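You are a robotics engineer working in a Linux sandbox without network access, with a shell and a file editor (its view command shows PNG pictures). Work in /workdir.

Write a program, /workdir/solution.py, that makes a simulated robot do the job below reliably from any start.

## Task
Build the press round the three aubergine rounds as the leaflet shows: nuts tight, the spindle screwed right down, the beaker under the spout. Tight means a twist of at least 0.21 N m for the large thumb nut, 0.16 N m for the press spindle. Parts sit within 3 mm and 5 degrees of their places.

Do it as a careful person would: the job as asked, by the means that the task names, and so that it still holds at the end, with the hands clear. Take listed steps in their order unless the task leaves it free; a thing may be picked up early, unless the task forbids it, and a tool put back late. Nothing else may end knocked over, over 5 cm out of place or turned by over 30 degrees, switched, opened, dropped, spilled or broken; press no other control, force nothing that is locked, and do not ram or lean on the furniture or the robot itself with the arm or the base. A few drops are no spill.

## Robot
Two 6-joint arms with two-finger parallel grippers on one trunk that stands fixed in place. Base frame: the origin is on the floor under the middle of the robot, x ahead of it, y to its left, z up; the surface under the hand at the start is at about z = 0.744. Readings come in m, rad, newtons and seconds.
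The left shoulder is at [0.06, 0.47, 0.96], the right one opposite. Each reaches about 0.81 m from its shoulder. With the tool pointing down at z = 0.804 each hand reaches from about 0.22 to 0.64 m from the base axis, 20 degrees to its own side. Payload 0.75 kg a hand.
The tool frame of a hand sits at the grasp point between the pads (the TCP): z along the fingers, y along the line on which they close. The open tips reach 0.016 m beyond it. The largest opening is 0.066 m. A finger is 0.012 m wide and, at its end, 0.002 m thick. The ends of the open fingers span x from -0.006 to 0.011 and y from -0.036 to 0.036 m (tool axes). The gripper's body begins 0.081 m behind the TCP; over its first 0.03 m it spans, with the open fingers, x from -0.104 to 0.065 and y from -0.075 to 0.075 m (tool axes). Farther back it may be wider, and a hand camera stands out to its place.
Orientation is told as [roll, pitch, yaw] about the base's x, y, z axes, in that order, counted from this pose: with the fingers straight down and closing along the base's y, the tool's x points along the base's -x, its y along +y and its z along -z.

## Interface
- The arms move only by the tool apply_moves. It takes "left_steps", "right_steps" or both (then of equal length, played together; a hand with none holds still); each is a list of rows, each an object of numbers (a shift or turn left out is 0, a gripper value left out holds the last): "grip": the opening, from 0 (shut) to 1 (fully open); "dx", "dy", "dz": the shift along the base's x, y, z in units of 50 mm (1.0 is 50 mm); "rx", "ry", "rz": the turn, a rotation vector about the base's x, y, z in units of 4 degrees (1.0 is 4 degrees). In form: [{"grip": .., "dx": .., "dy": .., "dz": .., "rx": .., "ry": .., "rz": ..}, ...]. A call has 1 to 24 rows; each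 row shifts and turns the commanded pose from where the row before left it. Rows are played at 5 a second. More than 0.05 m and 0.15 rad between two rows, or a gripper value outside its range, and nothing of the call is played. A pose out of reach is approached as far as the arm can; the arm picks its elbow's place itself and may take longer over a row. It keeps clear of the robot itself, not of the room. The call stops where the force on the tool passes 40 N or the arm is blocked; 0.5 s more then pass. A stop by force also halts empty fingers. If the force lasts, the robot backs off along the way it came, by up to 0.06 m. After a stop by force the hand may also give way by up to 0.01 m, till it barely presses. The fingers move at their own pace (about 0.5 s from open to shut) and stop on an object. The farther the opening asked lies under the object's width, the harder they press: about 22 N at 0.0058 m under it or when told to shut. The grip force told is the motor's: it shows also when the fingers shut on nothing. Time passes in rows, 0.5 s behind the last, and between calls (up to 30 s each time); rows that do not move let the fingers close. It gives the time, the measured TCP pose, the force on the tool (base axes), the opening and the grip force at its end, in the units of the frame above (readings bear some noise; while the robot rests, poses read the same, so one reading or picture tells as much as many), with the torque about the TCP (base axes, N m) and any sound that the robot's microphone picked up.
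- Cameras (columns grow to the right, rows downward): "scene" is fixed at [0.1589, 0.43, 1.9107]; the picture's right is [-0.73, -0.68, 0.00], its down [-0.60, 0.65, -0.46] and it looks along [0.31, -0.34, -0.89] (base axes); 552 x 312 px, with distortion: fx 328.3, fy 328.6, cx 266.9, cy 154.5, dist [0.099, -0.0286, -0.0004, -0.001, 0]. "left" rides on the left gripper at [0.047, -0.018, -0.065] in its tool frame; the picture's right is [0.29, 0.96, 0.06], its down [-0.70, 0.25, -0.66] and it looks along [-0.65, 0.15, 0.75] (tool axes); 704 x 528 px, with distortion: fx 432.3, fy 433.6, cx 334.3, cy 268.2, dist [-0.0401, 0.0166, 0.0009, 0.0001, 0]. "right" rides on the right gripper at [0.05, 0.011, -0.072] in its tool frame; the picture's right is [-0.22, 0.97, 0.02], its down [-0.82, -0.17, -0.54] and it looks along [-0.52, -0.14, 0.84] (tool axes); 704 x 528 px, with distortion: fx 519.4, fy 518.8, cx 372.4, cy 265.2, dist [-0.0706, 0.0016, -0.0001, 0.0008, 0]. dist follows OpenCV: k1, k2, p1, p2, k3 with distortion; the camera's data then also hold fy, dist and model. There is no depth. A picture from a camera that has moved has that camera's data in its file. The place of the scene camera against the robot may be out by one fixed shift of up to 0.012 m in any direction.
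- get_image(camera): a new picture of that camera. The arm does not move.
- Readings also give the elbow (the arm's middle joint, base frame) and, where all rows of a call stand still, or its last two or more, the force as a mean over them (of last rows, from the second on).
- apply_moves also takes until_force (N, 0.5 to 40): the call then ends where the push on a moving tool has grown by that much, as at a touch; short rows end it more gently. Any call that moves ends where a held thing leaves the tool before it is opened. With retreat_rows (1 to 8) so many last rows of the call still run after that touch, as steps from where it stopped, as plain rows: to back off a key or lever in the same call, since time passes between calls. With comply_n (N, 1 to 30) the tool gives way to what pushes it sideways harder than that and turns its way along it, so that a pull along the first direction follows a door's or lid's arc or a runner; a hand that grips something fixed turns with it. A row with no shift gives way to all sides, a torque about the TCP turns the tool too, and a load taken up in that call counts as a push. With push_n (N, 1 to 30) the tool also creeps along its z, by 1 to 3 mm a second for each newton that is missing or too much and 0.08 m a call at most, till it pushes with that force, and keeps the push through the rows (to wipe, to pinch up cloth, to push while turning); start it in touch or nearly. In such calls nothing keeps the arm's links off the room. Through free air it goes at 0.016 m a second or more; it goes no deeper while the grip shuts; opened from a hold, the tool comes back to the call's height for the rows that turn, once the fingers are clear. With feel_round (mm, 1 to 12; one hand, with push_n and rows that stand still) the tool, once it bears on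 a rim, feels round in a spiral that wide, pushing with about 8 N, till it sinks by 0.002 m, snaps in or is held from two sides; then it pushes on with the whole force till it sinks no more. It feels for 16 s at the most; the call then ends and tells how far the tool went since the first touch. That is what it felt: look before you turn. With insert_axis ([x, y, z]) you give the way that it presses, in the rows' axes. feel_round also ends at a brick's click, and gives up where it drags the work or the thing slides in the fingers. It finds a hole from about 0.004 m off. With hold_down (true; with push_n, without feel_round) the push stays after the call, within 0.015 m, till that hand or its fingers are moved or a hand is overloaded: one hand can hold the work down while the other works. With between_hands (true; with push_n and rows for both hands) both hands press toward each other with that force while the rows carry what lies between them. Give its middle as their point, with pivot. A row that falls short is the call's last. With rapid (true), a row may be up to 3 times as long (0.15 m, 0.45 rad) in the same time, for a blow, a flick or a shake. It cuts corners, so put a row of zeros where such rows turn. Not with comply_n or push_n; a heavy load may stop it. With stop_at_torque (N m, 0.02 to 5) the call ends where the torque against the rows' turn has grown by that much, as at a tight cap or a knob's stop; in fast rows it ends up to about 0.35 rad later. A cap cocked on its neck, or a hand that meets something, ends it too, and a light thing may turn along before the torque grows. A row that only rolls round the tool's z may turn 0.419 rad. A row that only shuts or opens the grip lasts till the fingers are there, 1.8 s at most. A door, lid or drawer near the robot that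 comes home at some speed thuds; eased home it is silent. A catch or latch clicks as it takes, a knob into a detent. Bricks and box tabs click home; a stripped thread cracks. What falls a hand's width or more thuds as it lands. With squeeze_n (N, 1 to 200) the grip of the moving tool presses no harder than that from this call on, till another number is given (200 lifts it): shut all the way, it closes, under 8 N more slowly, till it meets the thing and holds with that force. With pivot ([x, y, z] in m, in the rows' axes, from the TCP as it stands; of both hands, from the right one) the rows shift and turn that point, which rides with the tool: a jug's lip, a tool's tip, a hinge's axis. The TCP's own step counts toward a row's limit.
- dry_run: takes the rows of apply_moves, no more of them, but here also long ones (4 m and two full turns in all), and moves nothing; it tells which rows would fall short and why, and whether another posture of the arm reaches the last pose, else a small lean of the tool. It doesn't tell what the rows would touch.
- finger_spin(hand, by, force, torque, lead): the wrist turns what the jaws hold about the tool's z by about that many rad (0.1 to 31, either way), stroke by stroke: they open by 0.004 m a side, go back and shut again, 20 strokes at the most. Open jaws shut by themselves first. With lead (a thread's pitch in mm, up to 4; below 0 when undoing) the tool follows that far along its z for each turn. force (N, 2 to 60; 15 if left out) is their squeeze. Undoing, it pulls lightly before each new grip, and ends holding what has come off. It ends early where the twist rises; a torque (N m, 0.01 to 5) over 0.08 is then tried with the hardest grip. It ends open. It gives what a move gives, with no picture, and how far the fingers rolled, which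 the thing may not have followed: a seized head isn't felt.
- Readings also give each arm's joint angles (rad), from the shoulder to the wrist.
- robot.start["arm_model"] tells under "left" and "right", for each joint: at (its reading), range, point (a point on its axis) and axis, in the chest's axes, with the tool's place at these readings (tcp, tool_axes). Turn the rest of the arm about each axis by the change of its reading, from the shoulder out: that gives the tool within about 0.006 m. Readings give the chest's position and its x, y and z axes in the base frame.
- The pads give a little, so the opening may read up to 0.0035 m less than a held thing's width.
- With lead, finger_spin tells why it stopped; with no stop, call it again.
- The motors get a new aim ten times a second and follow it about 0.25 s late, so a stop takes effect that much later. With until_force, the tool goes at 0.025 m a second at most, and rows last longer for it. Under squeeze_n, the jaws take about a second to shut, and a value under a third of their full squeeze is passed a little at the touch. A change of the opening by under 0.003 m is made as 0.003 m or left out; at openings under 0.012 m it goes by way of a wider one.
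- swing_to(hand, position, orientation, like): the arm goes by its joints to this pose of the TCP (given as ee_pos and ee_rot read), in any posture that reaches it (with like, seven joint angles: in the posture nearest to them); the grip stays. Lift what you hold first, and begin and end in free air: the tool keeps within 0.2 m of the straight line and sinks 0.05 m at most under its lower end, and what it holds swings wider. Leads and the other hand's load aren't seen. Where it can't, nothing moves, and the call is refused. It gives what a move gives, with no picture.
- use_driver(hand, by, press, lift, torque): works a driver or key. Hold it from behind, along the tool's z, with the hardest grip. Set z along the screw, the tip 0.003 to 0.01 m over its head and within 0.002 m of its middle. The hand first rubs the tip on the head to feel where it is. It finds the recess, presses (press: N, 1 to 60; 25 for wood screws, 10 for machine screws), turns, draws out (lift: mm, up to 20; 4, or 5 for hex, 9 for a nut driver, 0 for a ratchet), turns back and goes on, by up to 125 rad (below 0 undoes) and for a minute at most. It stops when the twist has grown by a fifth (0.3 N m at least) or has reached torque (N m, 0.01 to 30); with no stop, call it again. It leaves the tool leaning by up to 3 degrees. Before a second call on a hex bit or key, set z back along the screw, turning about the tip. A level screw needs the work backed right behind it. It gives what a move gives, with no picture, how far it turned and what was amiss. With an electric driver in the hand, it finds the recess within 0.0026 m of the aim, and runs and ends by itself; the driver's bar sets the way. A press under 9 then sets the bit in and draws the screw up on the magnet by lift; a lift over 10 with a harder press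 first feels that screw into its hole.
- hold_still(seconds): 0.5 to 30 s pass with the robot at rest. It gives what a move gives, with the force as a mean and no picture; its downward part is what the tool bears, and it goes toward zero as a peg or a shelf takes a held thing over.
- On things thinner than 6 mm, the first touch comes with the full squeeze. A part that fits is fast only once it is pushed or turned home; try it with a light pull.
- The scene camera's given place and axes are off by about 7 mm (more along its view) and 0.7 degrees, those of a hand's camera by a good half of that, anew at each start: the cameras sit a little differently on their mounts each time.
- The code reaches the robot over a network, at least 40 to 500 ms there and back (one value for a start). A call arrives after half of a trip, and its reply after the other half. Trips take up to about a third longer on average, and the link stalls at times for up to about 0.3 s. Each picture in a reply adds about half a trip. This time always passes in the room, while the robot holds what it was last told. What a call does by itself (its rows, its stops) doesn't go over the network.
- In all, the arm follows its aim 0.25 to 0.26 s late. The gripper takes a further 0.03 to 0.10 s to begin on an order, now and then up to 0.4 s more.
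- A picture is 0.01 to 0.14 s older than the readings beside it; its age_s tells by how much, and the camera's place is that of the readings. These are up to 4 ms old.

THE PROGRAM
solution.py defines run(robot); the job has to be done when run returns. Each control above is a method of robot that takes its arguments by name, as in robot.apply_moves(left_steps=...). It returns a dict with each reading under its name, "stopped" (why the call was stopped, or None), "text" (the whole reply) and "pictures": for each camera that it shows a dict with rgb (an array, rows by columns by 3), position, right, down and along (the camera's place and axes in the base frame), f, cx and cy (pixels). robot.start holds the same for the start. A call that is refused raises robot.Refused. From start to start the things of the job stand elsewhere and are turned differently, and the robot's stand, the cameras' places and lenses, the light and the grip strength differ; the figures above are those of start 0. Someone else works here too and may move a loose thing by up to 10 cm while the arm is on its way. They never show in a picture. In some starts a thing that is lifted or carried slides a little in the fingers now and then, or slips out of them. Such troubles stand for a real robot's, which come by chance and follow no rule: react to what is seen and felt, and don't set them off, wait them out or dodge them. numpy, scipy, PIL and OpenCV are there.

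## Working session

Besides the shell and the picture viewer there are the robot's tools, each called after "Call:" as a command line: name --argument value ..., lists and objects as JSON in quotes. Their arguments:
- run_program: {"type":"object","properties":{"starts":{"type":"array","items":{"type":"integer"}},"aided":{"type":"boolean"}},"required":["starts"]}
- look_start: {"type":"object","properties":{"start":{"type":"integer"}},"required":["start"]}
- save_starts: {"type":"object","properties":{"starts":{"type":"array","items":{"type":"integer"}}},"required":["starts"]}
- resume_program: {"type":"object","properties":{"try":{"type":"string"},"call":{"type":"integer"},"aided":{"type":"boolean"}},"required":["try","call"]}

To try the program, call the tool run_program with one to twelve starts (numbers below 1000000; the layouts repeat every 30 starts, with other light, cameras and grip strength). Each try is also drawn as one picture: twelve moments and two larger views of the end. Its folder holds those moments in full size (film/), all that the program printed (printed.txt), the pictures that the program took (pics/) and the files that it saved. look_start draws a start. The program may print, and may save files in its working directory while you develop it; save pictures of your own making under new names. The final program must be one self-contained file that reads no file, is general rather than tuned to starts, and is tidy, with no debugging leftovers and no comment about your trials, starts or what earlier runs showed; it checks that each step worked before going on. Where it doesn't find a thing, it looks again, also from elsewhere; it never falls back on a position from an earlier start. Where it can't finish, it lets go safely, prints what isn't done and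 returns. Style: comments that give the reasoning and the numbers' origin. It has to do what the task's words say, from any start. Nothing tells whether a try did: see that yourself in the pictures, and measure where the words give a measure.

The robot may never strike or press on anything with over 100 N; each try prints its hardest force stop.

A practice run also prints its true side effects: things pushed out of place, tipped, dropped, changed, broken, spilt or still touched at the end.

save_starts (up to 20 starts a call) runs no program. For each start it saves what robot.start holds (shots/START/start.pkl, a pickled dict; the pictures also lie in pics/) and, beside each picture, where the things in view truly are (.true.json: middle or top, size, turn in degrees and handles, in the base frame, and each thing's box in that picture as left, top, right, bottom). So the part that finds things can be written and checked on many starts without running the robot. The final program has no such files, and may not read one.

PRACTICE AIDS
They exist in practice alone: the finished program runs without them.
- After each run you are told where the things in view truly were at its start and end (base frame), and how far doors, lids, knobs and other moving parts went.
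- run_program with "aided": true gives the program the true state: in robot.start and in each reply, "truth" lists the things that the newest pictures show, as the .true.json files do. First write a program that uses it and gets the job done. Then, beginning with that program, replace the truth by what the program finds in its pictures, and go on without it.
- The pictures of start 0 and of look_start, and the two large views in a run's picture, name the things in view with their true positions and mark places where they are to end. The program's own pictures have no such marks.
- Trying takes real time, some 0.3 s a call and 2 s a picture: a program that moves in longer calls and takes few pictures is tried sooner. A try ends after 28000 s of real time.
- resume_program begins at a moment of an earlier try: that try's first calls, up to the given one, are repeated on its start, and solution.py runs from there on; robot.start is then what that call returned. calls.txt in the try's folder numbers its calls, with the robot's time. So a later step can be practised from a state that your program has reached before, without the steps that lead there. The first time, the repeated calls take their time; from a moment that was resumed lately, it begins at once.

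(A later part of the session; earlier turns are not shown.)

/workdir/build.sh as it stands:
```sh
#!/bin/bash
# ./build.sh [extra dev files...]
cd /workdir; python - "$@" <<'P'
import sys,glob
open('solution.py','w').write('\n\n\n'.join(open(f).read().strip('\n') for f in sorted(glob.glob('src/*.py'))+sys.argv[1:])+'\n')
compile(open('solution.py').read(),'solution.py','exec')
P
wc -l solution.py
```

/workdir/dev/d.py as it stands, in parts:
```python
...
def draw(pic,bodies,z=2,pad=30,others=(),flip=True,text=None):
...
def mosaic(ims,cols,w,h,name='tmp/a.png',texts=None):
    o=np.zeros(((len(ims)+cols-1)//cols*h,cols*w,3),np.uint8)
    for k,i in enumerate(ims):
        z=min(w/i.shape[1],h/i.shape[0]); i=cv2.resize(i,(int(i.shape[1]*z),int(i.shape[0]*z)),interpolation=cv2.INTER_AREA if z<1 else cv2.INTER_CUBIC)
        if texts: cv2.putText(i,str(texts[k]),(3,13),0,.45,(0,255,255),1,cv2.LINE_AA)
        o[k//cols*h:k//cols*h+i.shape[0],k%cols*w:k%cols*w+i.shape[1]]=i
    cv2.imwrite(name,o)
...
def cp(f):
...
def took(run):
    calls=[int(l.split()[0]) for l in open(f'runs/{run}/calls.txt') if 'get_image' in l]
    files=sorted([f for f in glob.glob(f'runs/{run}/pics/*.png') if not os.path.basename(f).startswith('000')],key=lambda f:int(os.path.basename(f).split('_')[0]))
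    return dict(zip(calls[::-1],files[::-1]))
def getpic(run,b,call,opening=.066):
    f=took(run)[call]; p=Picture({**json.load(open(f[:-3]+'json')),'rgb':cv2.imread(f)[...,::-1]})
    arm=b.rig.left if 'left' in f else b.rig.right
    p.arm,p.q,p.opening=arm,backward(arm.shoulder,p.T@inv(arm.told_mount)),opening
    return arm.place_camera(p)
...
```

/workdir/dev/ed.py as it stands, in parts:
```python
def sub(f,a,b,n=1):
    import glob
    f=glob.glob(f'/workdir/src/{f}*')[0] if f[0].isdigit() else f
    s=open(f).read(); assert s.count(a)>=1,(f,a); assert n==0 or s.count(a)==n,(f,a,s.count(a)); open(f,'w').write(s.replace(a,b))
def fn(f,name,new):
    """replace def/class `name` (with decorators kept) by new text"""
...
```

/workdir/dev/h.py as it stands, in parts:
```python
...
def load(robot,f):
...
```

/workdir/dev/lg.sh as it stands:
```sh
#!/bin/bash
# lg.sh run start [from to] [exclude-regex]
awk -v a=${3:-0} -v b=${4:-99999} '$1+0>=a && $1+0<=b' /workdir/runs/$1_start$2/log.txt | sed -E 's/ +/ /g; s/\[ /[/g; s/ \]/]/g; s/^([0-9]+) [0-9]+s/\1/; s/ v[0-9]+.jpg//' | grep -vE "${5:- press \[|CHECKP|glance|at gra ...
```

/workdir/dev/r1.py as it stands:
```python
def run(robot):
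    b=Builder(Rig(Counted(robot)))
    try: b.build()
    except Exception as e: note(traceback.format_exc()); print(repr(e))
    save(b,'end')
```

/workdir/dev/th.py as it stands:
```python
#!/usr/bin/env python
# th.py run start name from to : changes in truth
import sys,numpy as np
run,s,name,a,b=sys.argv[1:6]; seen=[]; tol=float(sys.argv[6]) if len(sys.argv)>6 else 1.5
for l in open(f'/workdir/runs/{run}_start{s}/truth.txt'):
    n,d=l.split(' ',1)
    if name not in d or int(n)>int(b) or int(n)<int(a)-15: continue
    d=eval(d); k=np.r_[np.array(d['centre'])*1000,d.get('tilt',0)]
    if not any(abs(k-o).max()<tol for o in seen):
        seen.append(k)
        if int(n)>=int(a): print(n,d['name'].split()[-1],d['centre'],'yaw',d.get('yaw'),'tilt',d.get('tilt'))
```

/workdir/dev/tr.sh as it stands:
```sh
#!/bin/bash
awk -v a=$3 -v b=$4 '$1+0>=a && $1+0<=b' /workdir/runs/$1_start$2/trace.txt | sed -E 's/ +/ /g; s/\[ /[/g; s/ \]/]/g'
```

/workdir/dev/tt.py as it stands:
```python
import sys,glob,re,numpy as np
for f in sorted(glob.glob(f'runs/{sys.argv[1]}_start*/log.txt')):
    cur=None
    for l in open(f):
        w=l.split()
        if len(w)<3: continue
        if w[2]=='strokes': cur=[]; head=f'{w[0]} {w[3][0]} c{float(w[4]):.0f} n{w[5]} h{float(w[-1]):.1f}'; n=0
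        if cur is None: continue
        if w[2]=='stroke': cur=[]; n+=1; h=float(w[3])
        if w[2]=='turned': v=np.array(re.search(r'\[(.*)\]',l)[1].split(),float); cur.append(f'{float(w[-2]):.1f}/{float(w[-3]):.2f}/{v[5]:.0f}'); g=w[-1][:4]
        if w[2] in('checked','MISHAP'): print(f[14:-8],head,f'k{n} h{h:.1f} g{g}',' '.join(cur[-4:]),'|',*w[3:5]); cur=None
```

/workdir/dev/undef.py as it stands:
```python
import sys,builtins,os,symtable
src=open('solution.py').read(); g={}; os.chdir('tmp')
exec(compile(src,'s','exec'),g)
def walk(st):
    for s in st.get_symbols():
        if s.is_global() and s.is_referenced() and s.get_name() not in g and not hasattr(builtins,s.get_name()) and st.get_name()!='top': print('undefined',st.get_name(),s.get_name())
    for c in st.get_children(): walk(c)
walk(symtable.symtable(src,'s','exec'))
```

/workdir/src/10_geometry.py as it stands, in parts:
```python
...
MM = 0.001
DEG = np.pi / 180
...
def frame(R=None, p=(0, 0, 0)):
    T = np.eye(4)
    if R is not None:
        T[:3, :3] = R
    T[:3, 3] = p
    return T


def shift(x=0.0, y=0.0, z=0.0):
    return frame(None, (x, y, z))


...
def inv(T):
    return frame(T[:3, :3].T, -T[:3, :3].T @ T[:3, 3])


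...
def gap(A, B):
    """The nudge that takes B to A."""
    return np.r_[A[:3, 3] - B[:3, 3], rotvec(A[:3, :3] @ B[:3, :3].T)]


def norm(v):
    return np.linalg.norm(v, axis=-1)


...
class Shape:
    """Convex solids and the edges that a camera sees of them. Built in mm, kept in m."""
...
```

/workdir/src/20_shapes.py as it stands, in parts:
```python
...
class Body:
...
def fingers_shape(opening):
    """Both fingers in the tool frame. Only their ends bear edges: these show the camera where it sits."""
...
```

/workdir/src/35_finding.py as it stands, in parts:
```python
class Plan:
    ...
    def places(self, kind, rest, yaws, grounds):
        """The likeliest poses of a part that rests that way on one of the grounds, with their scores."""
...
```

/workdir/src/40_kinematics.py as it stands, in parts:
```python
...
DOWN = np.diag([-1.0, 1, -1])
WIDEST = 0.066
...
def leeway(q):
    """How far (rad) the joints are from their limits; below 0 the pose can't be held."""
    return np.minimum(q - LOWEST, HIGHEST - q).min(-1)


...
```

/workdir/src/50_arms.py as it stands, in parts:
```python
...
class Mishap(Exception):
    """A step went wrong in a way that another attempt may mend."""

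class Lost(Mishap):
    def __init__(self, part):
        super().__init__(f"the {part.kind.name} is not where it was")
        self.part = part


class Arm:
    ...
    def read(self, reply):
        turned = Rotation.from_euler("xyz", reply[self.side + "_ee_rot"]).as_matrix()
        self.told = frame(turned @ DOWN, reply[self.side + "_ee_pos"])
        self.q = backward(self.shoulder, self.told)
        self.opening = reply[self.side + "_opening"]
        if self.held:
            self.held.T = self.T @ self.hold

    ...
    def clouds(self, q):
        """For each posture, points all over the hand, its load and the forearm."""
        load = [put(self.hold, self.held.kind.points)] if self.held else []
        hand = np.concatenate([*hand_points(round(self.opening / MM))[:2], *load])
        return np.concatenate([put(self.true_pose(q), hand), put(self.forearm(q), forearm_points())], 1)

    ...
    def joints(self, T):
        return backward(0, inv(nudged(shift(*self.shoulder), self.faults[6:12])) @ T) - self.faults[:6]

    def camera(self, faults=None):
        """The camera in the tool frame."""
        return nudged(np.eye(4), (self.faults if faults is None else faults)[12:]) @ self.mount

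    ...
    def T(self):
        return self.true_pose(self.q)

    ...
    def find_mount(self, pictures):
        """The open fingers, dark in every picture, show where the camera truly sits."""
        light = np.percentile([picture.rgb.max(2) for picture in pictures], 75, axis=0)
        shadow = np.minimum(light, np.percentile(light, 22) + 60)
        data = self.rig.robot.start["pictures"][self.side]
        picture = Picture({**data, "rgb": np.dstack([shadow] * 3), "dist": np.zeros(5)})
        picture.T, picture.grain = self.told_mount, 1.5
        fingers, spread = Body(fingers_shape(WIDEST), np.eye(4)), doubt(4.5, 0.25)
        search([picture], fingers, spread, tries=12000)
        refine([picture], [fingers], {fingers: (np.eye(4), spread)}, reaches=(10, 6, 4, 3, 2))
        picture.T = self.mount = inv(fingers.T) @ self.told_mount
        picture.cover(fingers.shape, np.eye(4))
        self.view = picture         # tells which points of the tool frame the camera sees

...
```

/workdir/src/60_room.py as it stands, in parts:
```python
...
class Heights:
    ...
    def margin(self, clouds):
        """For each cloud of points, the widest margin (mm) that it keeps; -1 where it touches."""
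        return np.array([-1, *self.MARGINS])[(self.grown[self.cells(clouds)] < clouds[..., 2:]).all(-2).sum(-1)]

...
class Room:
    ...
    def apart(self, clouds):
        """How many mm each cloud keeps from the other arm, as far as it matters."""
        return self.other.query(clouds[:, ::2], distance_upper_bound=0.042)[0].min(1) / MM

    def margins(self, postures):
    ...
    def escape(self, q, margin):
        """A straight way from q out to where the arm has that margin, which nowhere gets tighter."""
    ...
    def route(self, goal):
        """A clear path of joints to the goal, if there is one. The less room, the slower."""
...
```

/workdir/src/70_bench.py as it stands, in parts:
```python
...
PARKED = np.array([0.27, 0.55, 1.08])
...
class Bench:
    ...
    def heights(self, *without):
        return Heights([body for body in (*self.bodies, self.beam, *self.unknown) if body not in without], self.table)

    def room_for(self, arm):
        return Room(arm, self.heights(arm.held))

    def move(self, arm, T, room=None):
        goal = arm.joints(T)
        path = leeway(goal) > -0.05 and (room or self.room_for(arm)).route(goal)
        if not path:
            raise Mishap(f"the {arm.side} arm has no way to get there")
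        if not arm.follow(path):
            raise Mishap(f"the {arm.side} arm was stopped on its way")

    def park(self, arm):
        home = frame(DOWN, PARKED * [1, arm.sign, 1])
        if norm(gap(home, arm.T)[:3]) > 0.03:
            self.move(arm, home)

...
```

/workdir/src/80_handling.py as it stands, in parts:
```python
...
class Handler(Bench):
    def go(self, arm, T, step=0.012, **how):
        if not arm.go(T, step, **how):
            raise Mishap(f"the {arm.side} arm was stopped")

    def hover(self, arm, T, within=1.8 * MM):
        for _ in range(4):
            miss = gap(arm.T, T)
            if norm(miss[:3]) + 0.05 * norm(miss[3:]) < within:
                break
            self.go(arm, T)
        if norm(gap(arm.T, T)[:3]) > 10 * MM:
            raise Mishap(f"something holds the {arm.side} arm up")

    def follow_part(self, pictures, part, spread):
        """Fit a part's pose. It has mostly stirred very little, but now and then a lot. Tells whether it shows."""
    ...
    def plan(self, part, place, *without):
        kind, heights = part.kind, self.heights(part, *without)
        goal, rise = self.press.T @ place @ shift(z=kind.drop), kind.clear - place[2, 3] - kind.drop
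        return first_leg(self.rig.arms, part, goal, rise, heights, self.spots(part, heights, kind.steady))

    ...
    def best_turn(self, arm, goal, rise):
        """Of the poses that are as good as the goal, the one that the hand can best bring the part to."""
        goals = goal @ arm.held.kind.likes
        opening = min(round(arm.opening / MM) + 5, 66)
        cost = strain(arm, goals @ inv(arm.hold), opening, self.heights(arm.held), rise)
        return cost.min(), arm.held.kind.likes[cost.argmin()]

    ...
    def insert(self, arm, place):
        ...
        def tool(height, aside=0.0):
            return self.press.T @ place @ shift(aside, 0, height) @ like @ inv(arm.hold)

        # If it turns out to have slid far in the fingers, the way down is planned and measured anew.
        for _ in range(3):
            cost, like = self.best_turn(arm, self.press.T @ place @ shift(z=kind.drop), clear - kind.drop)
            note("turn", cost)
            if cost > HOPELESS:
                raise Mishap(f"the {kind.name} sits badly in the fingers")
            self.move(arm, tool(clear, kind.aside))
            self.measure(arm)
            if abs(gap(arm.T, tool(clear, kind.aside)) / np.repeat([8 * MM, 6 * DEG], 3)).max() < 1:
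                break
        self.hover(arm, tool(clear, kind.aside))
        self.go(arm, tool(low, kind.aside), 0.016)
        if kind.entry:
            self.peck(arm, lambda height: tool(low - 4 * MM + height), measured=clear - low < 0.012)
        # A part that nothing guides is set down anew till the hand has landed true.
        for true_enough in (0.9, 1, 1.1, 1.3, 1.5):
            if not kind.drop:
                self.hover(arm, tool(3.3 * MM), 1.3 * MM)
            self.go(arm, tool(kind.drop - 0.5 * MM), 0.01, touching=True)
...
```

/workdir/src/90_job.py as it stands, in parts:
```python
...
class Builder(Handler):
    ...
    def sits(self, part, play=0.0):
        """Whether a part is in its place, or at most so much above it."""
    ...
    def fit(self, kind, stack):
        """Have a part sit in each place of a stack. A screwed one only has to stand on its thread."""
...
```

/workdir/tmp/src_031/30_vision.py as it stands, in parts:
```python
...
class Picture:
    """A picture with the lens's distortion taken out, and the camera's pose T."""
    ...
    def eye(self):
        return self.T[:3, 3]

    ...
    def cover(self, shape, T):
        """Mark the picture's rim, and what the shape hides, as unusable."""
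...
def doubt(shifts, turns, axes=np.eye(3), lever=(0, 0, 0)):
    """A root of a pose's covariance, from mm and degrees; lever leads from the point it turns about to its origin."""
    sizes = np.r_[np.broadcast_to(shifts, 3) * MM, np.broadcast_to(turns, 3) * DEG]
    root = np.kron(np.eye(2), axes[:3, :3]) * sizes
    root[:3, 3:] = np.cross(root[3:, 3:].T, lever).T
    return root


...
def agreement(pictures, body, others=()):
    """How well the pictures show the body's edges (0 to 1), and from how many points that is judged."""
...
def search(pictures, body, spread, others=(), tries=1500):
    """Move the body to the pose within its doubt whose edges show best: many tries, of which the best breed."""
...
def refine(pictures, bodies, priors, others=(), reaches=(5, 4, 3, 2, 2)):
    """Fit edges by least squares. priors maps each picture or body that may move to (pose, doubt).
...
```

View /workdir/tmp/a.png

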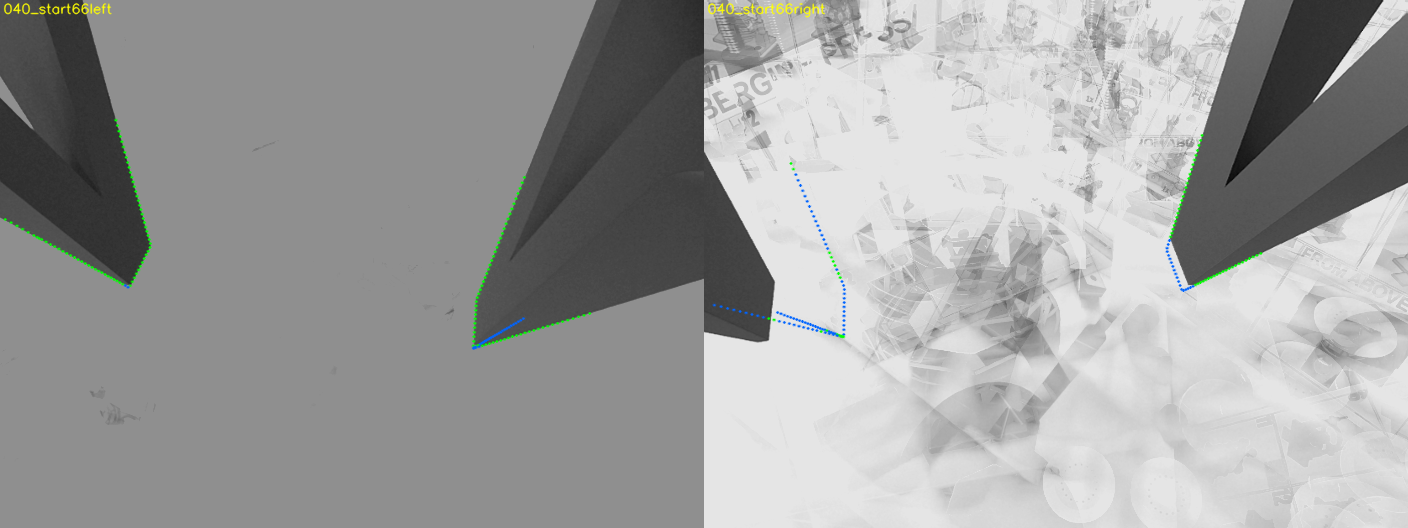

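```bash
cd /workdir; cat dev/ed.py; cat > /tmp/e.py <<'E'
exec(open('dev/ed.py').read())
fn('50','find_mount','''    def find_mount(self, pictures):
        """The open fingers, dark in every picture, show where the camera truly sits."""
        light = np.percentile([picture.rgb.max(2) for picture in pictures], 75, axis=0)
        shadow = np.minimum(light, np.percentile(light, 10) + 70)
        data = self.rig.robot.start["pictures"][self.side]
        picture = Picture({**data, "rgb": np.dstack([shadow] * 3), "dist": np.zeros(5)})
        picture.T, picture.grain = self.told_mount, 1.5
        fingers, fits = Body(fingers_shape(WIDEST), np.eye(4)), []
        # A camera's told place is worst along its view.
        for deeper in np.arange(-24, 25, 6) * MM:
            fingers.T = shift(*deeper * picture.T[:3, 2])
            search([picture], fingers, doubt(4.5, 0.25), tries=8000)
            refine([picture], [fingers], {fingers: (np.eye(4), doubt(8, 0.25))}, reaches=(10, 6, 4, 3, 2))
            fits.append((agreement([picture], fingers)[0], fingers.T))
        score, found = max(fits, key=lambda fit: fit[0])
        note("mount", [fit[0] for fit in fits], found[:3, 3] @ picture.T[:3, :3] * 1000)
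        if score < 0.45:
            raise Mishap(f"the {self.side} camera does not show its fingers")
        picture.T = self.mount = inv(found) @ self.told_mount
        picture.cover(fingers.shape, np.eye(4))
        self.view = picture         # tells which points of the tool frame the camera sees
''')
E
python /tmp/e.py
cat > dev/c3.py <<'E'
exec(open('dev/d.py').read())
np.set_printoptions(precision=2)
from types import SimpleNamespace as NS
seen=set()
for f in sorted(glob.glob('runs/0[234]*_start*/cp_survey.pkl'),reverse=True):
    r=f.split('/')[1]; s=int(r.split('start')[1])
    if s in seen or int(r[:3])<24: continue
    try:
        b=cp(r+'/survey'); t=took(r)
        P=[getpic(r,b,c) for c in sorted(t) if 'scene' not in t[c] and c<60][:14]
    except Exception as e: print(r,e); continue
    seen.add(s)
    for a in b.rig.arms:
        pics=[p for p in P if p.arm is a]
        ff=[x for x in t.values() if a.side in x][0]
        b.rig.robot=NS(start={'pictures':{a.side:json.load(open(ff[:-3]+'json'))}})
        old=a.mount; out=[]
        def note(*x): out.append(x)
        t0=time.time()
        try: a.find_mount(pics)
        except Mishap as e: print(e)
        sc=np.array(out[0][1])
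        print(r,a.side[0],len(pics),'%.2f'%sc.max(),(sc>sc.max()-.05).sum(),out[0][2].round(1),'chg %.1f'%norm(gap(a.mount,old)[:3]*1000))
E
timeout 560 python dev/c3.py > tmp/c3.txt; wc -l tmp/c3.txt; sort -k4 -n tmp/c3.txt | head -8; echo; sort -k5 -n tmp/c3.txt | head -8; echo; awk '{print $NF,$0}' tmp/c3.txt | sort -n | tail -8
```

```text
def sub(f,a,b,n=1):
    import glob
    f=glob.glob(f'/workdir/src/{f}*')[0] if f[0].isdigit() else f
    s=open(f).read(); assert s.count(a)>=1,(f,a); assert n==0 or s.count(a)==n,(f,a,s.count(a)); open(f,'w').write(s.replace(a,b))
def fn(f,name,new):
    """replace def/class `name` (with decorators kept) by new text"""
    import glob,re
    f=glob.glob(f'/workdir/src/{f}*')[0] if f[0].isdigit() else f
    L=open(f).read().split('\n'); idx=[i for i,l in enumerate(L) if re.match(rf'\s*(def|class) {name}\b',l)]; assert len(idx)==1,(name,idx)
    i=idx[0]; ind=len(L[i])-len(L[i].lstrip()); j=i+1
    while j<len(L) and (not L[j].strip() or len(L[j])-len(L[j].lstrip())>ind): j+=1
    while not L[j-1].strip(): j-=1
    new=new.strip('\n')
    if not new:
        while j<len(L) and not L[j].strip(): j+=1
    open(f,'w').write('\n'.join(L[:i]+([new] if new else [])+L[j:]))
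111 tmp/c3.txt
040_start86 [Errno 2] No such file or directory: 'runs/040_start86/calls.txt'
027_start59 l 7 0.47 4 [ 5.2 -7.  -7.5] chg 1.2
031_start0 l 7 0.55 5 [ 0.9 -6.6 -0.3] chg 0.2
033_start17 l 7 0.56 6 [ 2.8 -1.4  0.2] chg 0.0
024_start9 r 7 0.57 5 [-6.  -2.5 -4.5] chg 0.1
024_start6 r 7 0.58 6 [ 1.4 -1.6  1.9] chg 0.3
040_start74 l 7 0.59 6 [ 1.8  0.7 -1.4] chg 1.0
025_start34 l 7 0.60 7 [-3.9 -0.8 -3.2] chg 0.3

040_start86 [Errno 2] No such file or directory: 'runs/040_start86/calls.txt'
027_start59 l 7 0.47 4 [ 5.2 -7.  -7.5] chg 1.2
024_start9 r 7 0.57 5 [-6.  -2.5 -4.5] chg 0.1
025_start32 l 7 0.66 5 [-1.4  0.8 -9. ] chg 0.4
026_start42 l 7 0.65 5 [-4.4  2.9 -2. ] chg 1.2
026_start45 l 7 0.68 5 [ 3.6  4.7 -1.4] chg 0.3
026_start47 l 7 0.65 5 [-1.6  0.9  0.6] chg 0.1
027_start58 r 7 0.70 5 [-6.5  3.8  5.8] chg 0.4

0.7 033_start26 l 8 0.71 7 [-0.5 -1.7  0.6] chg 0.7
0.7 034_start13 r 7 0.69 7 [-1.3 -2.4 -4.5] chg 0.7
0.7 034_start18 l 7 0.74 7 [-1.5 -1.7 -1.7] chg 0.7
0.9 034_start13 l 7 0.62 7 [ 1.4 -4.4 -3.2] chg 0.9
1.0 040_start74 l 7 0.59 6 [ 1.8  0.7 -1.4] chg 1.0
1.2 026_start42 l 7 0.65 5 [-4.4  2.9 -2. ] chg 1.2
1.2 027_start59 l 7 0.47 4 [ 5.2 -7.  -7.5] chg 1.2
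18.3 040_start66 r 7 0.68 6 [  1.2   0.9 -16.1] chg 18.3
```

```bash
cd /workdir; cat > dev/c2.py <<'E'
exec(open('dev/d.py').read())
np.set_printoptions(precision=2)
from types import SimpleNamespace as NS
ims=[];tx=[]
for x in sys.argv[1:]:
    r,side=x.split(':')
    b=cp(r+'/survey'); t=took(r)
    P=[getpic(r,b,c) for c in sorted(t) if c<60 and 'scene' not in t[c]][:14]
    a=b.rig.arms[side=='r']
    pics=[p for p in P if p.arm is a]
    ff=[x for x in t.values() if a.side in x][0]
    b.rig.robot=NS(start={'pictures':{a.side:json.load(open(ff[:-3]+'json'))}})
    print(a.faults[12:]*1000); old=a.camera()
    a.find_mount(pics); print(gap(a.mount,old)*1000)
    v=a.view; f=Body(fingers_shape(WIDEST),np.eye(4)); v.cover(Shape(),np.eye(4))
    ims.append(draw(v,[f],z=2,pad=30)); tx.append(x)
mosaic(ims,2,750,380,texts=tx)
E
python dev/c2.py 027_start59:l 040_start74:l 026_start42:l 040_start66:r; grep -n "def fingers_shape" -A22 src/20_shapes.py
```

```text
[-0.28  0.23 -0.03 -5.19 -2.92 -0.16]
mount [np.float64(0.4423865636451908), np.float64(0.46838931142313256), np.float64(0.4619885147007192), np.float64(0.4620370162578706), np.float64(0.3340416031936477), np.float64(0.30669829524198844), np.float64(0.3273870122791331), np.float64(0.341953390180856), np.float64(0.11956809866406456)] [ 5.15 -7.05 -7.49]
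[ 0.1   0.01  1.02  5.2   2.43 -2.41]
[-0.25  0.19  0.04 -3.61 -0.74  0.17]
mount [np.float64(0.5135332297324862), np.float64(0.5229507255900488), np.float64(0.591915592744995), np.float64(0.5919152713546312), np.float64(0.5919145488717926), np.float64(0.5908747541308341), np.float64(0.5908732612585722), np.float64(0.5901692571098991), np.float64(0.4861072420085178)] [ 1.79  0.67 -1.44]
[ 0.15 -0.12  0.87  5.3  -1.14 -5.27]
[ 0.17  0.12  0.08 -2.36  3.97  0.06]
mount [np.float64(0.40936813419122864), np.float64(0.5175706925615237), np.float64(0.6526381847117875), np.float64(0.6526364637521921), np.float64(0.6526362057464542), np.float64(0.6526376993312918), np.float64(0.6526373496344755), np.float64(0.4359874262243093), np.float64(0.43471432764750206)] [-4.39  2.94 -2.01]
[-0.18  0.1   1.28  3.33 -3.35 -1.21]
[-1.79 -0.79  1.2   5.75 -6.53  0.19]
mount [np.float64(0.6773044424129463), np.float64(0.6773045275641105), np.float64(0.6773045858624541), np.float64(0.6773048195464215), np.float64(0.6773047298108061), np.float64(0.39658989332715017), np.float64(0.6773046460176567), np.float64(0.047676726912069936), np.float64(0.04721066877499851)] [  1.21   0.88 -16.05]
[-5.99 -5.87 13.93 -2.99  6.35  0.76]
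92:def fingers_shape(opening):
93-    """Both fingers in the tool frame. Only their ends bear edges: these show the camera where it sits."""
94-    tip = finger_section(15.8, -1.6, 8.95, 0.27, 0.4, 0)
95-    pad = finger_section(-10, -9.9, 17.1, 2.3, 12.8, 3.5)
96-    knuckle = finger_section(-42, -22, 29, 3, 31, 5)
97-    root = finger_section(-70, -24, 29, 3, 42, 3)
98-    finger = Shape(step=1).loft(pad, tip, foot=0)
99-    finger.loft(knuckle, pad, top=0, foot=0, sides=0).loft(root, knuckle, top=0, foot=0, sides=0)
100-    out = shift(y=opening / 2)
101-    return Shape(step=1).join(finger, out).join(finger, np.diag([1.0, -1, 1, 1]) @ out)
102-
103-
104-@cache
105-def hand_shape(opening_mm):
106-    """The fingers, their carriages and rail, the bracket, the camera and the wrist."""
107-    shape, span = fingers_shape(opening_mm * MM), opening_mm / 2 + 42
108-    shape.block((-26, 30), (-span, span), (-80, -68)).block((-30, 32), (-76, 76), (-100, -80))
109-    shape.block((-106, -20), (-25, 25), (-138, -90))
110-    camera = [[(*p, z) for p in rectangle((28, x), (-26, 26))] for x, z in ((40, -130), (67, -80), (56, -69))]
111-    shape.loft(*camera[:2], top=0, foot=0, sides=0).loft(*camera[1:], top=0, foot=0, sides=0)
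112-    return shape.block((-32, 36), (-36, 36), (-225, -100))
113-
114-
```

View /workdir/tmp/a.png

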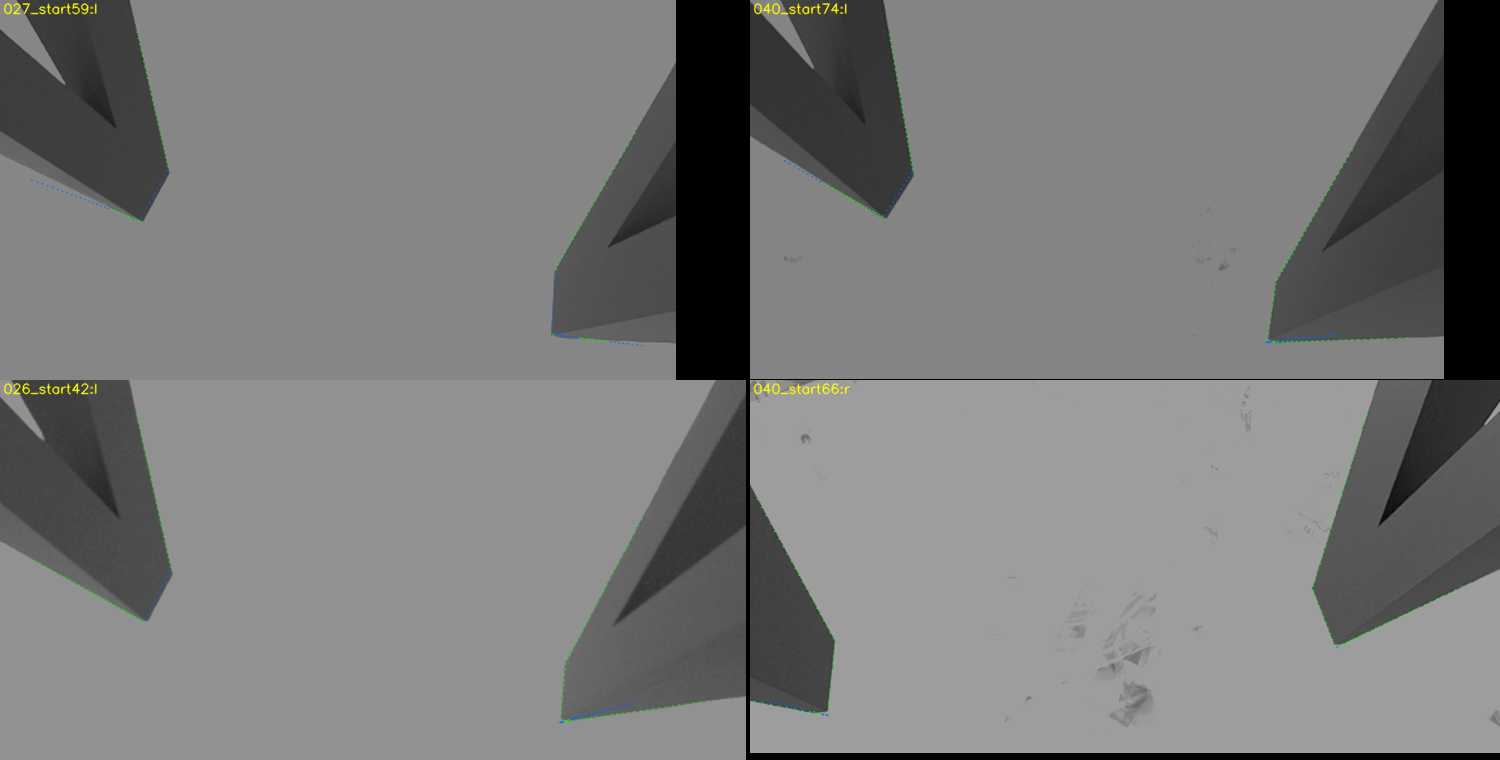

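```bash
cd /workdir; cat > /tmp/e.py <<'E'
exec(open('dev/ed.py').read())
sub('50','np.percentile(light, 10) + 70','np.percentile(light, 22) + 60')
sub('50','score < 0.45','score < 0.4')
E
python /tmp/e.py; timeout 560 python dev/c3.py > tmp/c3.txt; sort -k4 -n tmp/c3.txt | head -5; echo; awk '{print $NF,$0}' tmp/c3.txt | sort -n | tail -5
```

```text
040_start86 [Errno 2] No such file or directory: 'runs/040_start86/calls.txt'
027_start59 l 7 0.51 3 [ 5.1 -7.4 -6.9] chg 0.6
031_start0 l 7 0.56 5 [ 0.9 -6.7 -0.2] chg 0.1
033_start17 l 7 0.56 6 [ 2.8 -1.4  0.2] chg 0.0
024_start9 r 7 0.57 5 [-6.  -2.5 -4.4] chg 0.0

0.1 031_start0 l 7 0.56 5 [ 0.9 -6.7 -0.2] chg 0.1
0.1 033_start26 l 8 0.71 6 [-0.6 -2.1  1.3] chg 0.1
0.1 033_start26 r 6 0.68 6 [-0.9 -0.7  9.2] chg 0.1
0.6 027_start59 l 7 0.51 3 [ 5.1 -7.4 -6.9] chg 0.6
18.1 040_start66 r 7 0.67 5 [  1.2   0.8 -15.9] chg 18.1
```

```bash
cd /workdir; dev/tr.sh 040 69 462 474 | cut -c1-220; cat > dev/c4.py <<'E'
exec(open('dev/d.py').read())
np.set_printoptions(precision=2)
b=cp('040_start69/end'); a=b.rig.left; room=b.room_for(a)
print(a.q,leeway(a.q),a.opening,room.berth,room.margins(a.q[None]),room.apart(a.clouds(a.q[None])),room.heights.margin(a.clouds(a.q[None])))
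print(b.rig.right.q,b.rig.right.T[:3,3],a.T[:3,3],a.T[:3,2])
for m in (21,12,6): print(m,room.escape(a.q,m))
r=b.room_for(b.rig.right); print(r.berth,r.margins(b.rig.right.q[None]))
E
python dev/c4.py
```

```text
462 1199 l 3 F 1 [0.51 -0.26 5.98 -9.92 0.17 -1.95] dq [1.3 -6.03 -10.35 -5.14 0.22 8.23] way [1 -1 -1 -1 -1 1] q [-1.14 0.92 0.67 1.1 1.42 1.57] F [0.2, -0.9, -7.1] [-0.08, -0.11, -0.14] 10.0
463 1200 l 2 F 1 [-1.16 0.36 0.21 -2.32 1.64 1.05] dq [-1.24 -5.35 8.21 -1.99 0.11 -4.84] way [-1 1 1 1 0 -1] q [-1.14 0.92 0.69 1.1 1.42 1.56] F [2.9, -3.1, 4.0] [-0.06, 0.13, -0.06] 10.0
464 1202 l 7 F 1 [0.33 1.35 1.18 2.53 -0.21 2.78] dq [1.21 -3.56 3.6 0.57 2.56 1.24] way [1 1 1 1 -1 -1] q [-1.14 1. 0.83 1.14 1.33 1.36] F [-0.7, -0.9, 4.0] [0.15, 0.13, 0.38] 10.0
465 1204 l 2 F 1 [-0.56 1.42 0.54 1.02 -2.67 5.51] dq [-0.46 -3.18 6.22 2.49 4.58 -5.72] way [-1 1 -1 -1 1 1] q [-1.14 1.01 0.8 1.14 1.34 1.37] F [-10.3, 24.1, 0.8] [-0.14, -0.1, -0.38] 10.0
468 1212 r 33 F 1 [0.85 -0.95 7.72 13.83 -9.19 -0.22] dq [-1.93 -5.85 -11.64 -0.67 -0.14 -2.45] way [1 -1 -1 -1 -1 -1] q [1.08 0.38 0.91 -0.45 1.32 -2.76] F [3.7, 6.6, -1.4] [-0.04, 0.18, 0.0] 66.0
471 1216 l 8 T 1 [-0.1 -0.24 -1.21 7.11 4.7 0.81] dq [-0.15 7.18 -11.48 -3.86 5.76 11.59] way [0 1 1 1 -1 -1] q [-1.14 1.04 0.79 1.14 1.33 1.37] F [2.2, -6.3, 2.9] [0.22, 0.1, 0.39] 10.0
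472 1218 l 2 T 1 [0.01 -0.15 3.18 2.16 4.88 2.81] dq [0.32 -0.22 -12.98 -7.23 8.38 15.41] way [0 0 1 1 -1 -1] q [-1.14 1.04 0.79 1.14 1.33 1.37] F [0.9, -3.9, 0.3] [0.31, 0.04, 0.39] 10.0
474 1221 l 5 F 1 [-0.02 -1.72 0.61 -0.77 1.59 -3.89] dq [-0.88 3.88 -10.77 -2.57 -0.18 7.76] way [0 -1 -1 -1 1 1] q [-1.14 1.01 0.77 1.13 1.35 1.42] F [5.8, -10.1, -6.5] [-0.18, -0.15, -0.39] 17.2
[-1.14  1.01  0.77  1.13  1.35  1.42] 0.19070856801608627 0.0172 20 [6.] [inf] [6.]
[ 1.08  0.38  0.91 -0.46  1.32 -2.76] [ 0.39 -0.02  1.15] [ 0.47 -0.    0.92] [ 0.85  0.28 -0.44]
21 [[-1.14  1.01  0.77  1.13  1.35  1.42]
 [-1.14  0.97  0.8   1.13  1.35  1.42]
 [-1.14  0.93  0.83  1.13  1.36  1.44]]
12 [[-1.14  1.01  0.77  1.13  1.35  1.42]
 [-1.14  1.    0.77  1.13  1.35  1.43]]
6 [[-1.14  1.01  0.77  1.13  1.35  1.42]]
20 [21.]
```

```bash
cd /workdir; cat > /tmp/e.py <<'E'
exec(open('dev/ed.py').read())
fn('70','park','''    def park(self, arm, first_try=True):
        """Bring an arm out of the way. If the other one boxes it in, that one goes first."""
        home = frame(DOWN, PARKED * [1, arm.sign, 1])
        if norm(gap(home, arm.T)[:3]) > 0.03:
            try:
                self.move(arm, home)
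            except NoWay:
                if not first_try:
                    raise
                self.park(arm.other, False)
                self.move(arm, home)
''')
sub('70','raise Mishap(f"the {arm.side} arm has no way to get there")','raise NoWay(f"the {arm.side} arm has no way to get there")')
sub('50','class Lost(Mishap):','''class NoWay(Mishap):
    """No clear path leads where an arm should go."""


class Lost(Mishap):''')
E
python /tmp/e.py; cat >> dev/c4.py <<'E'
R=b.rig.right; home=lambda arm: arm.joints(frame(DOWN, PARKED * [1, arm.sign, 1]))
p=r.route(home(R)); print(len(p)); R.q=p[-1]; print(len(b.room_for(a).route(home(a))))
E
python dev/c4.py | tail -2; python dev/tt.py 040; dev/lg.sh 040 74 170 200; dev/tr.sh 040 74 180 187 | cut -c1-200;  dev/lg.sh 040 86 310 345; dev/tr.sh 040 86 328 338 | cut -c1-200
```

```text
32
47
64 906 l c2 n13 h7.8 k27 h0.2 g25.7 27.1/0.14/-1 27.1/0.13/-3 27.1/0.45/15 28.3/0.50/14 | 0.224 0.111
64 1077 r c1 n25 h8.4 k14 h0.8 g26.4 26.9/0.07/2 26.9/0.25/13 27.3/0.47/32 28.8/0.46/26 | 0.461 0.251
64 1234 r c1 n19 h11.7 k20 h0.1 g13.1 37.4/0.14/6 37.4/0.33/18 37.4/0.30/20 39.9/0.30/22 | 0.535 0.368
70 826 l c1 n25 h8.0 k14 h0.0 g19.7 28.2/0.07/5 28.2/0.09/7 28.2/0.34/27 29.2/0.36/22 | 1.076 0.416
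70 978 r c2 n13 h8.2 k27 h0.3 g18.8 29.6/0.19/17 | 0.662 0.337
70 1168 l c2 n13 h11.3 k26 h0.7 g12.7 39.2/0.39/10 39.2/0.52/24 41.8/0.36/18 | 0.810 0.350
71 872 l c1 n25 h8.4 k15 h0.1 g22.1 29.4/0.11/8 27.9/-0.02/-9 27.4/0.28/14 28.2/0.52/27 | 0.389 0.351
71 1078 r c3 n13 h8.4 k29 h0.2 g20.1 27.4/0.02/-1 27.4/0.23/-4 28.1/0.57/7 29.4/0.30/1 | 0.409 0.197
71 1253 l c2 n13 h8.9 k23 h0.0 g12.2 40.9/0.35/14 | 0.912 0.240
74 946 l c1 n25 h7.0 k13 h0.0 g21.2 29.9/0.29/18 | 0.240 0.327
74 1089 l c2 n13 h7.2 k25 h0.0 g20.0 29.3/0.37/16 | 0.183 0.351
74 1273 l c1 n19 h9.6 k16 h0.1 g14.0 39.6/0.60/33 | 0.500 0.219
76 893 l c1 n25 h9.0 k15 h0.3 g20.5 28.9/0.05/8 28.9/0.19/7 29.1/0.47/35 30.6/0.44/24 | 0.027 0.410
76 1075 l c2 n13 h9.2 k30 h0.1 g20.7 29.1/0.30/4 29.6/0.42/15 31.3/0.18/4 | 0.258 0.142
76 1258 l c1 n25 h12.1 k14 h0.7 g15.3 40.1/0.09/7 40.1/0.19/17 40.3/0.34/27 42.3/0.44/29 | 1.363 0.292
83 797 l c1 n25 h7.3 k13 h0.0 g22.8 30.8/0.40/27 | 0.101 0.814
83 940 r c2 n13 h7.3 k25 h0.0 g22.9 30.8/0.47/16 | 0.576 0.157
83 1149 l c2 n19 h10.9 k17 h0.4 g13.1 39.8/0.17/11 40.0/0.30/9 40.4/0.51/21 42.8/0.45/16 | 0.820 0.343
175 followed aubergine round [0.57] [-0.64 -0.47 1.43 8.62 -2.74 0.02]
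183 placed [0.02 -0.92 0.27 -4.14 1.23 1.89] 
187 MISHAP something holds the right arm up ['persist', 'fit', 'insert', 'hover'] 
196 followed aubergine round [0.47 0.43 0.44] [-1.61 -1.34 -0.64 5.28 6.42 -0.4]
180 463 r 2 F 1 [-0.56 1.07 3.77 12.53 -2.04 2.47] dq [0.31 -9.6 10.33 -4.82 -11.18 10.74] way [-1 1 -1 0 0 1] q [1.1 1.04 0.75 -0.78 0.68 1.04] F [-2.1, -3.7, 3.0] [-0.17, 0.18, -0.24] 53.9
181 464 r 2 F 1 [-0.97 -0.51 -2.42 -0.96 0.69 0.04] dq [1.03 -1.47 10.64 -7.14 -5.01 9.81] way [0 1 -1 1 1 -1] q [1.1 1.05 0.76 -0.78 0.69 1.04] F [-11.6, -24.6, 2.6] [0.19, -0.04, 0.17] 53.9
182 466 r 2 F 1 [-0.97 -0.51 -2.42 -2.05 0.08 1.47] dq [0.93 -1.74 11.19 -7.1 -5.61 7.99] way [-1 1 -1 1 1 -1] q [1.1 1.05 0.76 -0.78 0.69 1.03] F [-4.8, -7.5, 2.6] [0.01, -0.07, -0.01] 53.9
183 467 r 2 T 1 [0.02 -0.92 0.77 -4.14 1.23 1.89] dq [-1. -4.5 4.7 4.18 1.01 -7.35] way [-1 1 -1 0 0 0] q [1.1 1.05 0.75 -0.78 0.69 1.03] F [-12.4, -25.2, 3.1] [0.07, -0.06, 0.07] 53.9
184 468 r 2 F 1 [0.32 -0.55 1.47 0.07 1.36 1.58] dq [-1.53 -4.73 3.75 4.62 -1.21 -5.35] way [1 -1 -1 1 1 0] q [1.1 1.05 0.75 -0.77 0.69 1.02] F [-1.9, -4.7, -8.3] [0.17, -0.09, 0.18] 53.9
185 469 r 2 F 1 [0.33 -0.25 1.88 -0.55 -2.5 -2.6] dq [0.4 -1.61 -2.17 -2.1 4.64 0.44] way [1 1 -1 -1 0 1] q [1.1 1.05 0.74 -0.77 0.7 1.03] F [-12.8, -24.3, 2.9] [-0.09, 0.01, -0.11] 53.9
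186 470 r 2 F 1 [-0.48 -1.12 -3.23 -5.57 5.02 -1.34] dq [-0.26 1.73 3.81 2.94 1.68 -1.16] way [0 1 1 1 -1 0] q [1.1 1.05 0.75 -0.77 0.7 1.02] F [-11.8, -25.5, 2.8] [0.19, -0.13, 0.2] 53.9
187 472 r 2 F 1 [1.27 3.6 9.27 8.62 -7.52 5.43] dq [0.29 2.19 -30.17 13.99 8.93 -23.16] way [0 -1 -1 -1 -1 0] q [1.1 1.05 0.71 -0.76 0.7 1.] F [-4.5, -8.8, -5.2] [0.15, 0.01, 0.17] 53.9
315 followed hoop [0.65] [-0.58 0.41 -0.14 7.87 5.55 -2.51]
317 plan hoop right 9.118 3.709 [-0.61 0.35 -0.71] [0.46 0.54 -0.71] False 
320 gripped 4.600 3.709 [1.17 0.74 -0.14 -0.5 -9.37 1.77] 
320 nearer [(inf, 0), (np.int64(6), 6), (np.int64(4), 4), (np.int64(4), 4), (np.int64(3), 3), (np.int64(3), 3), (np.int64(3), 3), 
322 turn 3.396 
331 followed hoop [0.55] [-5.97 0.73 0.13 -1.14 -7.7 95.53]
335 MISHAP something holds the right arm up ['persist', 'fit', 'insert', 'hover'] 
338 SOUND heard: thud 
329 746 l 13 F 1 [0.98 0.48 -1.3 -2.21 1.03 2.4] dq [2.02 2.46 1.41 -2.32 -2.43 2.36] way [1 1 -1 -1 -1 1] q [-0.27 0.55 1.04 -0.78 1.59 2.22] F [-21.3, 3.8, -6.5] [0.06, -0.25, 0.27] 65.5
332 748 r 3 F 1 [-3.62 -4.37 -16.12 -52.35 19.96 -3.23] dq [3.74 -49.74 155.25 -0.9 -31.65 38.96] way [-1 1 -1 -1 1 1] q [1.13 1.02 0.35 -0.78 1.68 -1.87] F [-8.8, -17.2, -0.7] [0.34, -0.14, 0.44] 4.6
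333 749 r 3 F 1 [-1.16 -5.03 -9.22 -33.65 17.61 -2.97] dq [-2.13 -60.93 151.47 5.97 -36.94 37.73] way [-1 -1 -1 1 -1 1] q [1.12 1.01 0.35 -0.78 1.68 -1.87] F [9.4, 21.5, 0.1] [-0.1, 0.09, -0.13] 4.3
334 751 r 3 F 1 [-1.7 -3.02 2.35 -17.14 12.44 4.07] dq [-0.66 -20.11 29.62 3.43 5.57 -10.58] way [1 -1 -1 1 -1 1] q [1.12 1.05 0.22 -0.78 1.72 -1.92] F [-0.6, -1.2, -0.9] [-0.15, -0.04, 0.01] 4.3
335 752 r 2 F 1 [-0.71 -1.94 -17.04 -41.53 12.43 -6.27] dq [1.61 2.73 55.26 -6.42 -6.87 14.73] way [1 1 -1 -1 -1 1] q [1.12 1.08 0.25 -0.79 1.71 -1.89] F [0.8, 4.6, 7.1] [-0.06, 0.04, -0.03] 4.6
336 757 l 23 F 1 [0.58 0.33 -0.12 -1.52 -0.18 -3.44] dq [1.81 2.41 -1.4 -1.49 -0.64 5.13] way [1 -1 1 1 1 -1] q [0.32 -0.44 1.93 0.1 1.64 0.27] F [10.7, 2.3, 5.5] [0.0, -0.26, -0.07] 65.5
337 760 r 1 T 1 [-0.32 0.32 3.39 5.07 -0.15 3.94] dq [0.16 -9.31 6.08 2.62 -3.32 -1.28] way [0 0 0 0 0 0] q [1.13 1.06 0.3 -0.79 1.69 -1.87] F [-3.8, -6.1, 2.9] [0.18, 0.09, 0.13] 5.3
```

```bash
cd /workdir; ls runs/040_start86/*.pkl; dev/tr.sh 040 86 316 323 | cut -c1-200; tail -3 runs/040_start86/log.txt | cut -c1-200; python dev/th.py 040 86 hoop 300 345; cat > dev/c5.py <<'E'
exec(open('dev/d.py').read())
np.set_printoptions(precision=2)
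f=sorted(glob.glob('runs/040_start86/cp_[12]?.pkl'))[0]
b=cp(f); print(b.steps[0][0]); a=b.rig.right; L=b.rig.left
L.q=L.joints(frame(DOWN, PARKED))
part=[p for p in b.parts if p.kind.name=='hoop'][0]; place=part.kind.places[0]
leg=b.plan(part,place); print(leg.cost,leg.spot is None,leg.grasp.cost)
a.held,a.hold,a.opening=part,inv(leg.grasp.tool),.0043
for q in ([1.12,1.08,.25,-.79,1.71,-1.89],[1.13,.97,.5,-.78,1.68,-1.87]):
    a.q=np.array(q); part.T=a.T@a.hold; print(part.T[:3,3],b.press.T[:3,3])
    spots=b.spots(part,b.heights(part),part.kind.steady); costs=[b.best_turn(a,s,.025)[0] for s in spots]; print(len(spots),np.array(costs))
    s=spots[np.argmin(costs)]; goal=s@b.best_turn(a,s,.025)[1]; g=a.joints(shift(z=.03)@goal@inv(a.hold)); room=b.room_for(a)
    print(room.margins(a.q[None]),[None if (e:=room.escape(a.q,m)) is None else len(e) for m in (21,12,6)],[None if (e:=room.escape(g,m)) is None else len(e) for m in (21,12,6)])
    p=room.route(g); print(p and len(p))
E
python dev/c5.py
```

```text
runs/040_start86/cp_02.pkl
runs/040_start86/cp_19.pkl
runs/040_start86/cp_20.pkl
runs/040_start86/cp_21.pkl
runs/040_start86/cp_22.pkl
runs/040_start86/cp_23.pkl
runs/040_start86/cp_24.pkl
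runs/040_start86/cp_25.pkl
runs/040_start86/cp_26.pkl
runs/040_start86/cp_survey.pkl
317 714 r 11 F 1 [1.24 -0.03 -0.06 -2.75 -1.8 -0.2] dq [0.67 5.04 -10.57 -5.75 1.29 5.21] way [1 1 -1 1 -1 -1] q [-0.01 1.12 0.8 0.81 0.84 1.76] F [-17.6, -0.5, 5.3] [-0.02, 0.32, 0.28] 13.8
319 716 r 5 T 1 [0.77 -0.36 -0.85 -3.89 -3.63 -2.42] dq [0.72 1.63 -0.65 -1.93 -6.33 -0.71] way [0 1 -1 1 -1 -1] q [-0.01 1.17 0.79 0.83 0.81 1.72] F [-14.3, 0.0, 5.7] [0.01, 0.25, 0.28] 13.8
321 718 r 4 T 1 [1.4 -1.98 0.89 1.73 -1.2 -2.1] dq [-3.56 3.55 -9.52 -1.44 4.61 3.39] way [1 -1 1 1 -1 -1] q [-0.01 1.13 0.87 0.88 0.78 1.66] F [28.4, -1.5, -9.0] [-0.03, 0.31, 0.31] 4.6
322 720 r 5 F 1 [-2.02 0.18 -7. -4.73 7.52 5.6] dq [0.6 9.62 1.06 -2.21 0.03 -5.95] way [0 -1 -1 -1 1 1] q [-0.01 1.1 0.86 0.84 0.81 1.71] F [6.2, 1.3, -11.0] [-0.09, -0.36, -0.31] 4.6
331 1116s followed hoop [0.55] [-5.97  0.73  0.13 -1.14 -7.7  95.53] v0331.jpg
335 1130s MISHAP something holds the right arm up ['persist', 'fit', 'insert', 'hover'] 
338 1157s SOUND heard: thud 
320 hoop [0.694, -0.329, 0.763] yaw 176.0 tilt 0
321 hoop [0.687, -0.329, 0.763] yaw 176.0 tilt 0
322 hoop [0.687, -0.329, 0.78] yaw 176.0 tilt 0
323 hoop [0.681, -0.234, 1.041] yaw -96.0 tilt 73
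324 hoop [0.597, -0.161, 1.295] yaw -60.0 tilt 107
325 hoop [0.519, 0.026, 1.065] yaw 93.0 tilt 30
326 hoop [0.461, 0.06, 0.988] yaw 111.0 tilt 0
332 hoop [0.463, 0.046, 0.974] yaw 104.0 tilt 4
333 hoop [0.465, 0.045, 0.979] yaw 104.0 tilt 4
334 hoop [0.465, 0.047, 0.989] yaw 104.0 tilt 5
335 hoop [0.466, 0.048, 0.974] yaw 103.0 tilt 7
336 hoop [0.465, 0.048, 0.974] yaw 103.0 tilt 20
337 hoop [0.466, 0.048, 0.974] yaw 103.0 tilt 14
338 hoop [0.429, 0.029, 0.881] yaw 109.0 tilt 93
339 hoop [0.456, 0.041, 0.832] yaw 55.0 tilt 0
fit hoop
9.119668954707798 True 1.125
[0.47 0.04 0.96] [0.47 0.06 0.76]
13 [102.58 102.47 102.58 103.08   9.84 102.59 102.54 102.44 102.47 102.52 102.45   9.43  10.18]
[-1.] [None, None, None] [2, 1, 1]
None
[0.46 0.03 0.95] [0.47 0.06 0.76]
13 [102.58 102.47 102.58 103.08   9.84 102.59 102.54 102.44 102.47 102.52 102.45   9.43  10.18]
[0.] [4, 3, 3] [2, 1, 1]
33
```

```bash
cd /workdir; cat > /tmp/e.py <<'E'
exec(open('dev/ed.py').read())
fn('80','hover','''    def hover(self, arm, T, within=1.8 * MM):
        """Each move lands a little off, so it is made again till one lands near enough."""
        for near_enough in (within, within, within, within, 5 * MM, 7 * MM, 10 * MM):
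            miss = gap(arm.T, T)
            if norm(miss[:3]) + 0.05 * norm(miss[3:]) < near_enough:
                return
            self.go(arm, T)
        if norm(gap(arm.T, T)[:3]) > 10 * MM:
            raise Mishap(f"something holds the {arm.side} arm up")
''')
sub('80','''        if not arm.go(T, step, **how):
''','''        if leeway(arm.joints(T)) < -0.15:
            raise Mishap(f"the {arm.side} arm does not reach that far")
        if not arm.go(T, step, **how):
''')
sub('80','''            if abs(gap(arm.T, tool(clear, kind.aside)) / np.repeat([8 * MM, 6 * DEG], 3)).max() < 1:
                break
''','''            ends = np.array([tool(clear, kind.aside), tool(kind.drop)])
            if (abs(gap(arm.T, ends[0])) < np.repeat([8 * MM, 6 * DEG], 3)).all() and leeway(arm.joints(ends)).min() > -0.06:
                break
        else:
            raise Mishap(f"the {kind.name} keeps sliding in the fingers")
''')
E
python /tmp/e.py; ./build.sh dev/h.py dev/r1.py; python dev/undef.py; df -h . | tail -1; du -sh runs
```

```text
2484 solution.py
/dev/vda        252G   13G   69G  15% /
11G	runs
```

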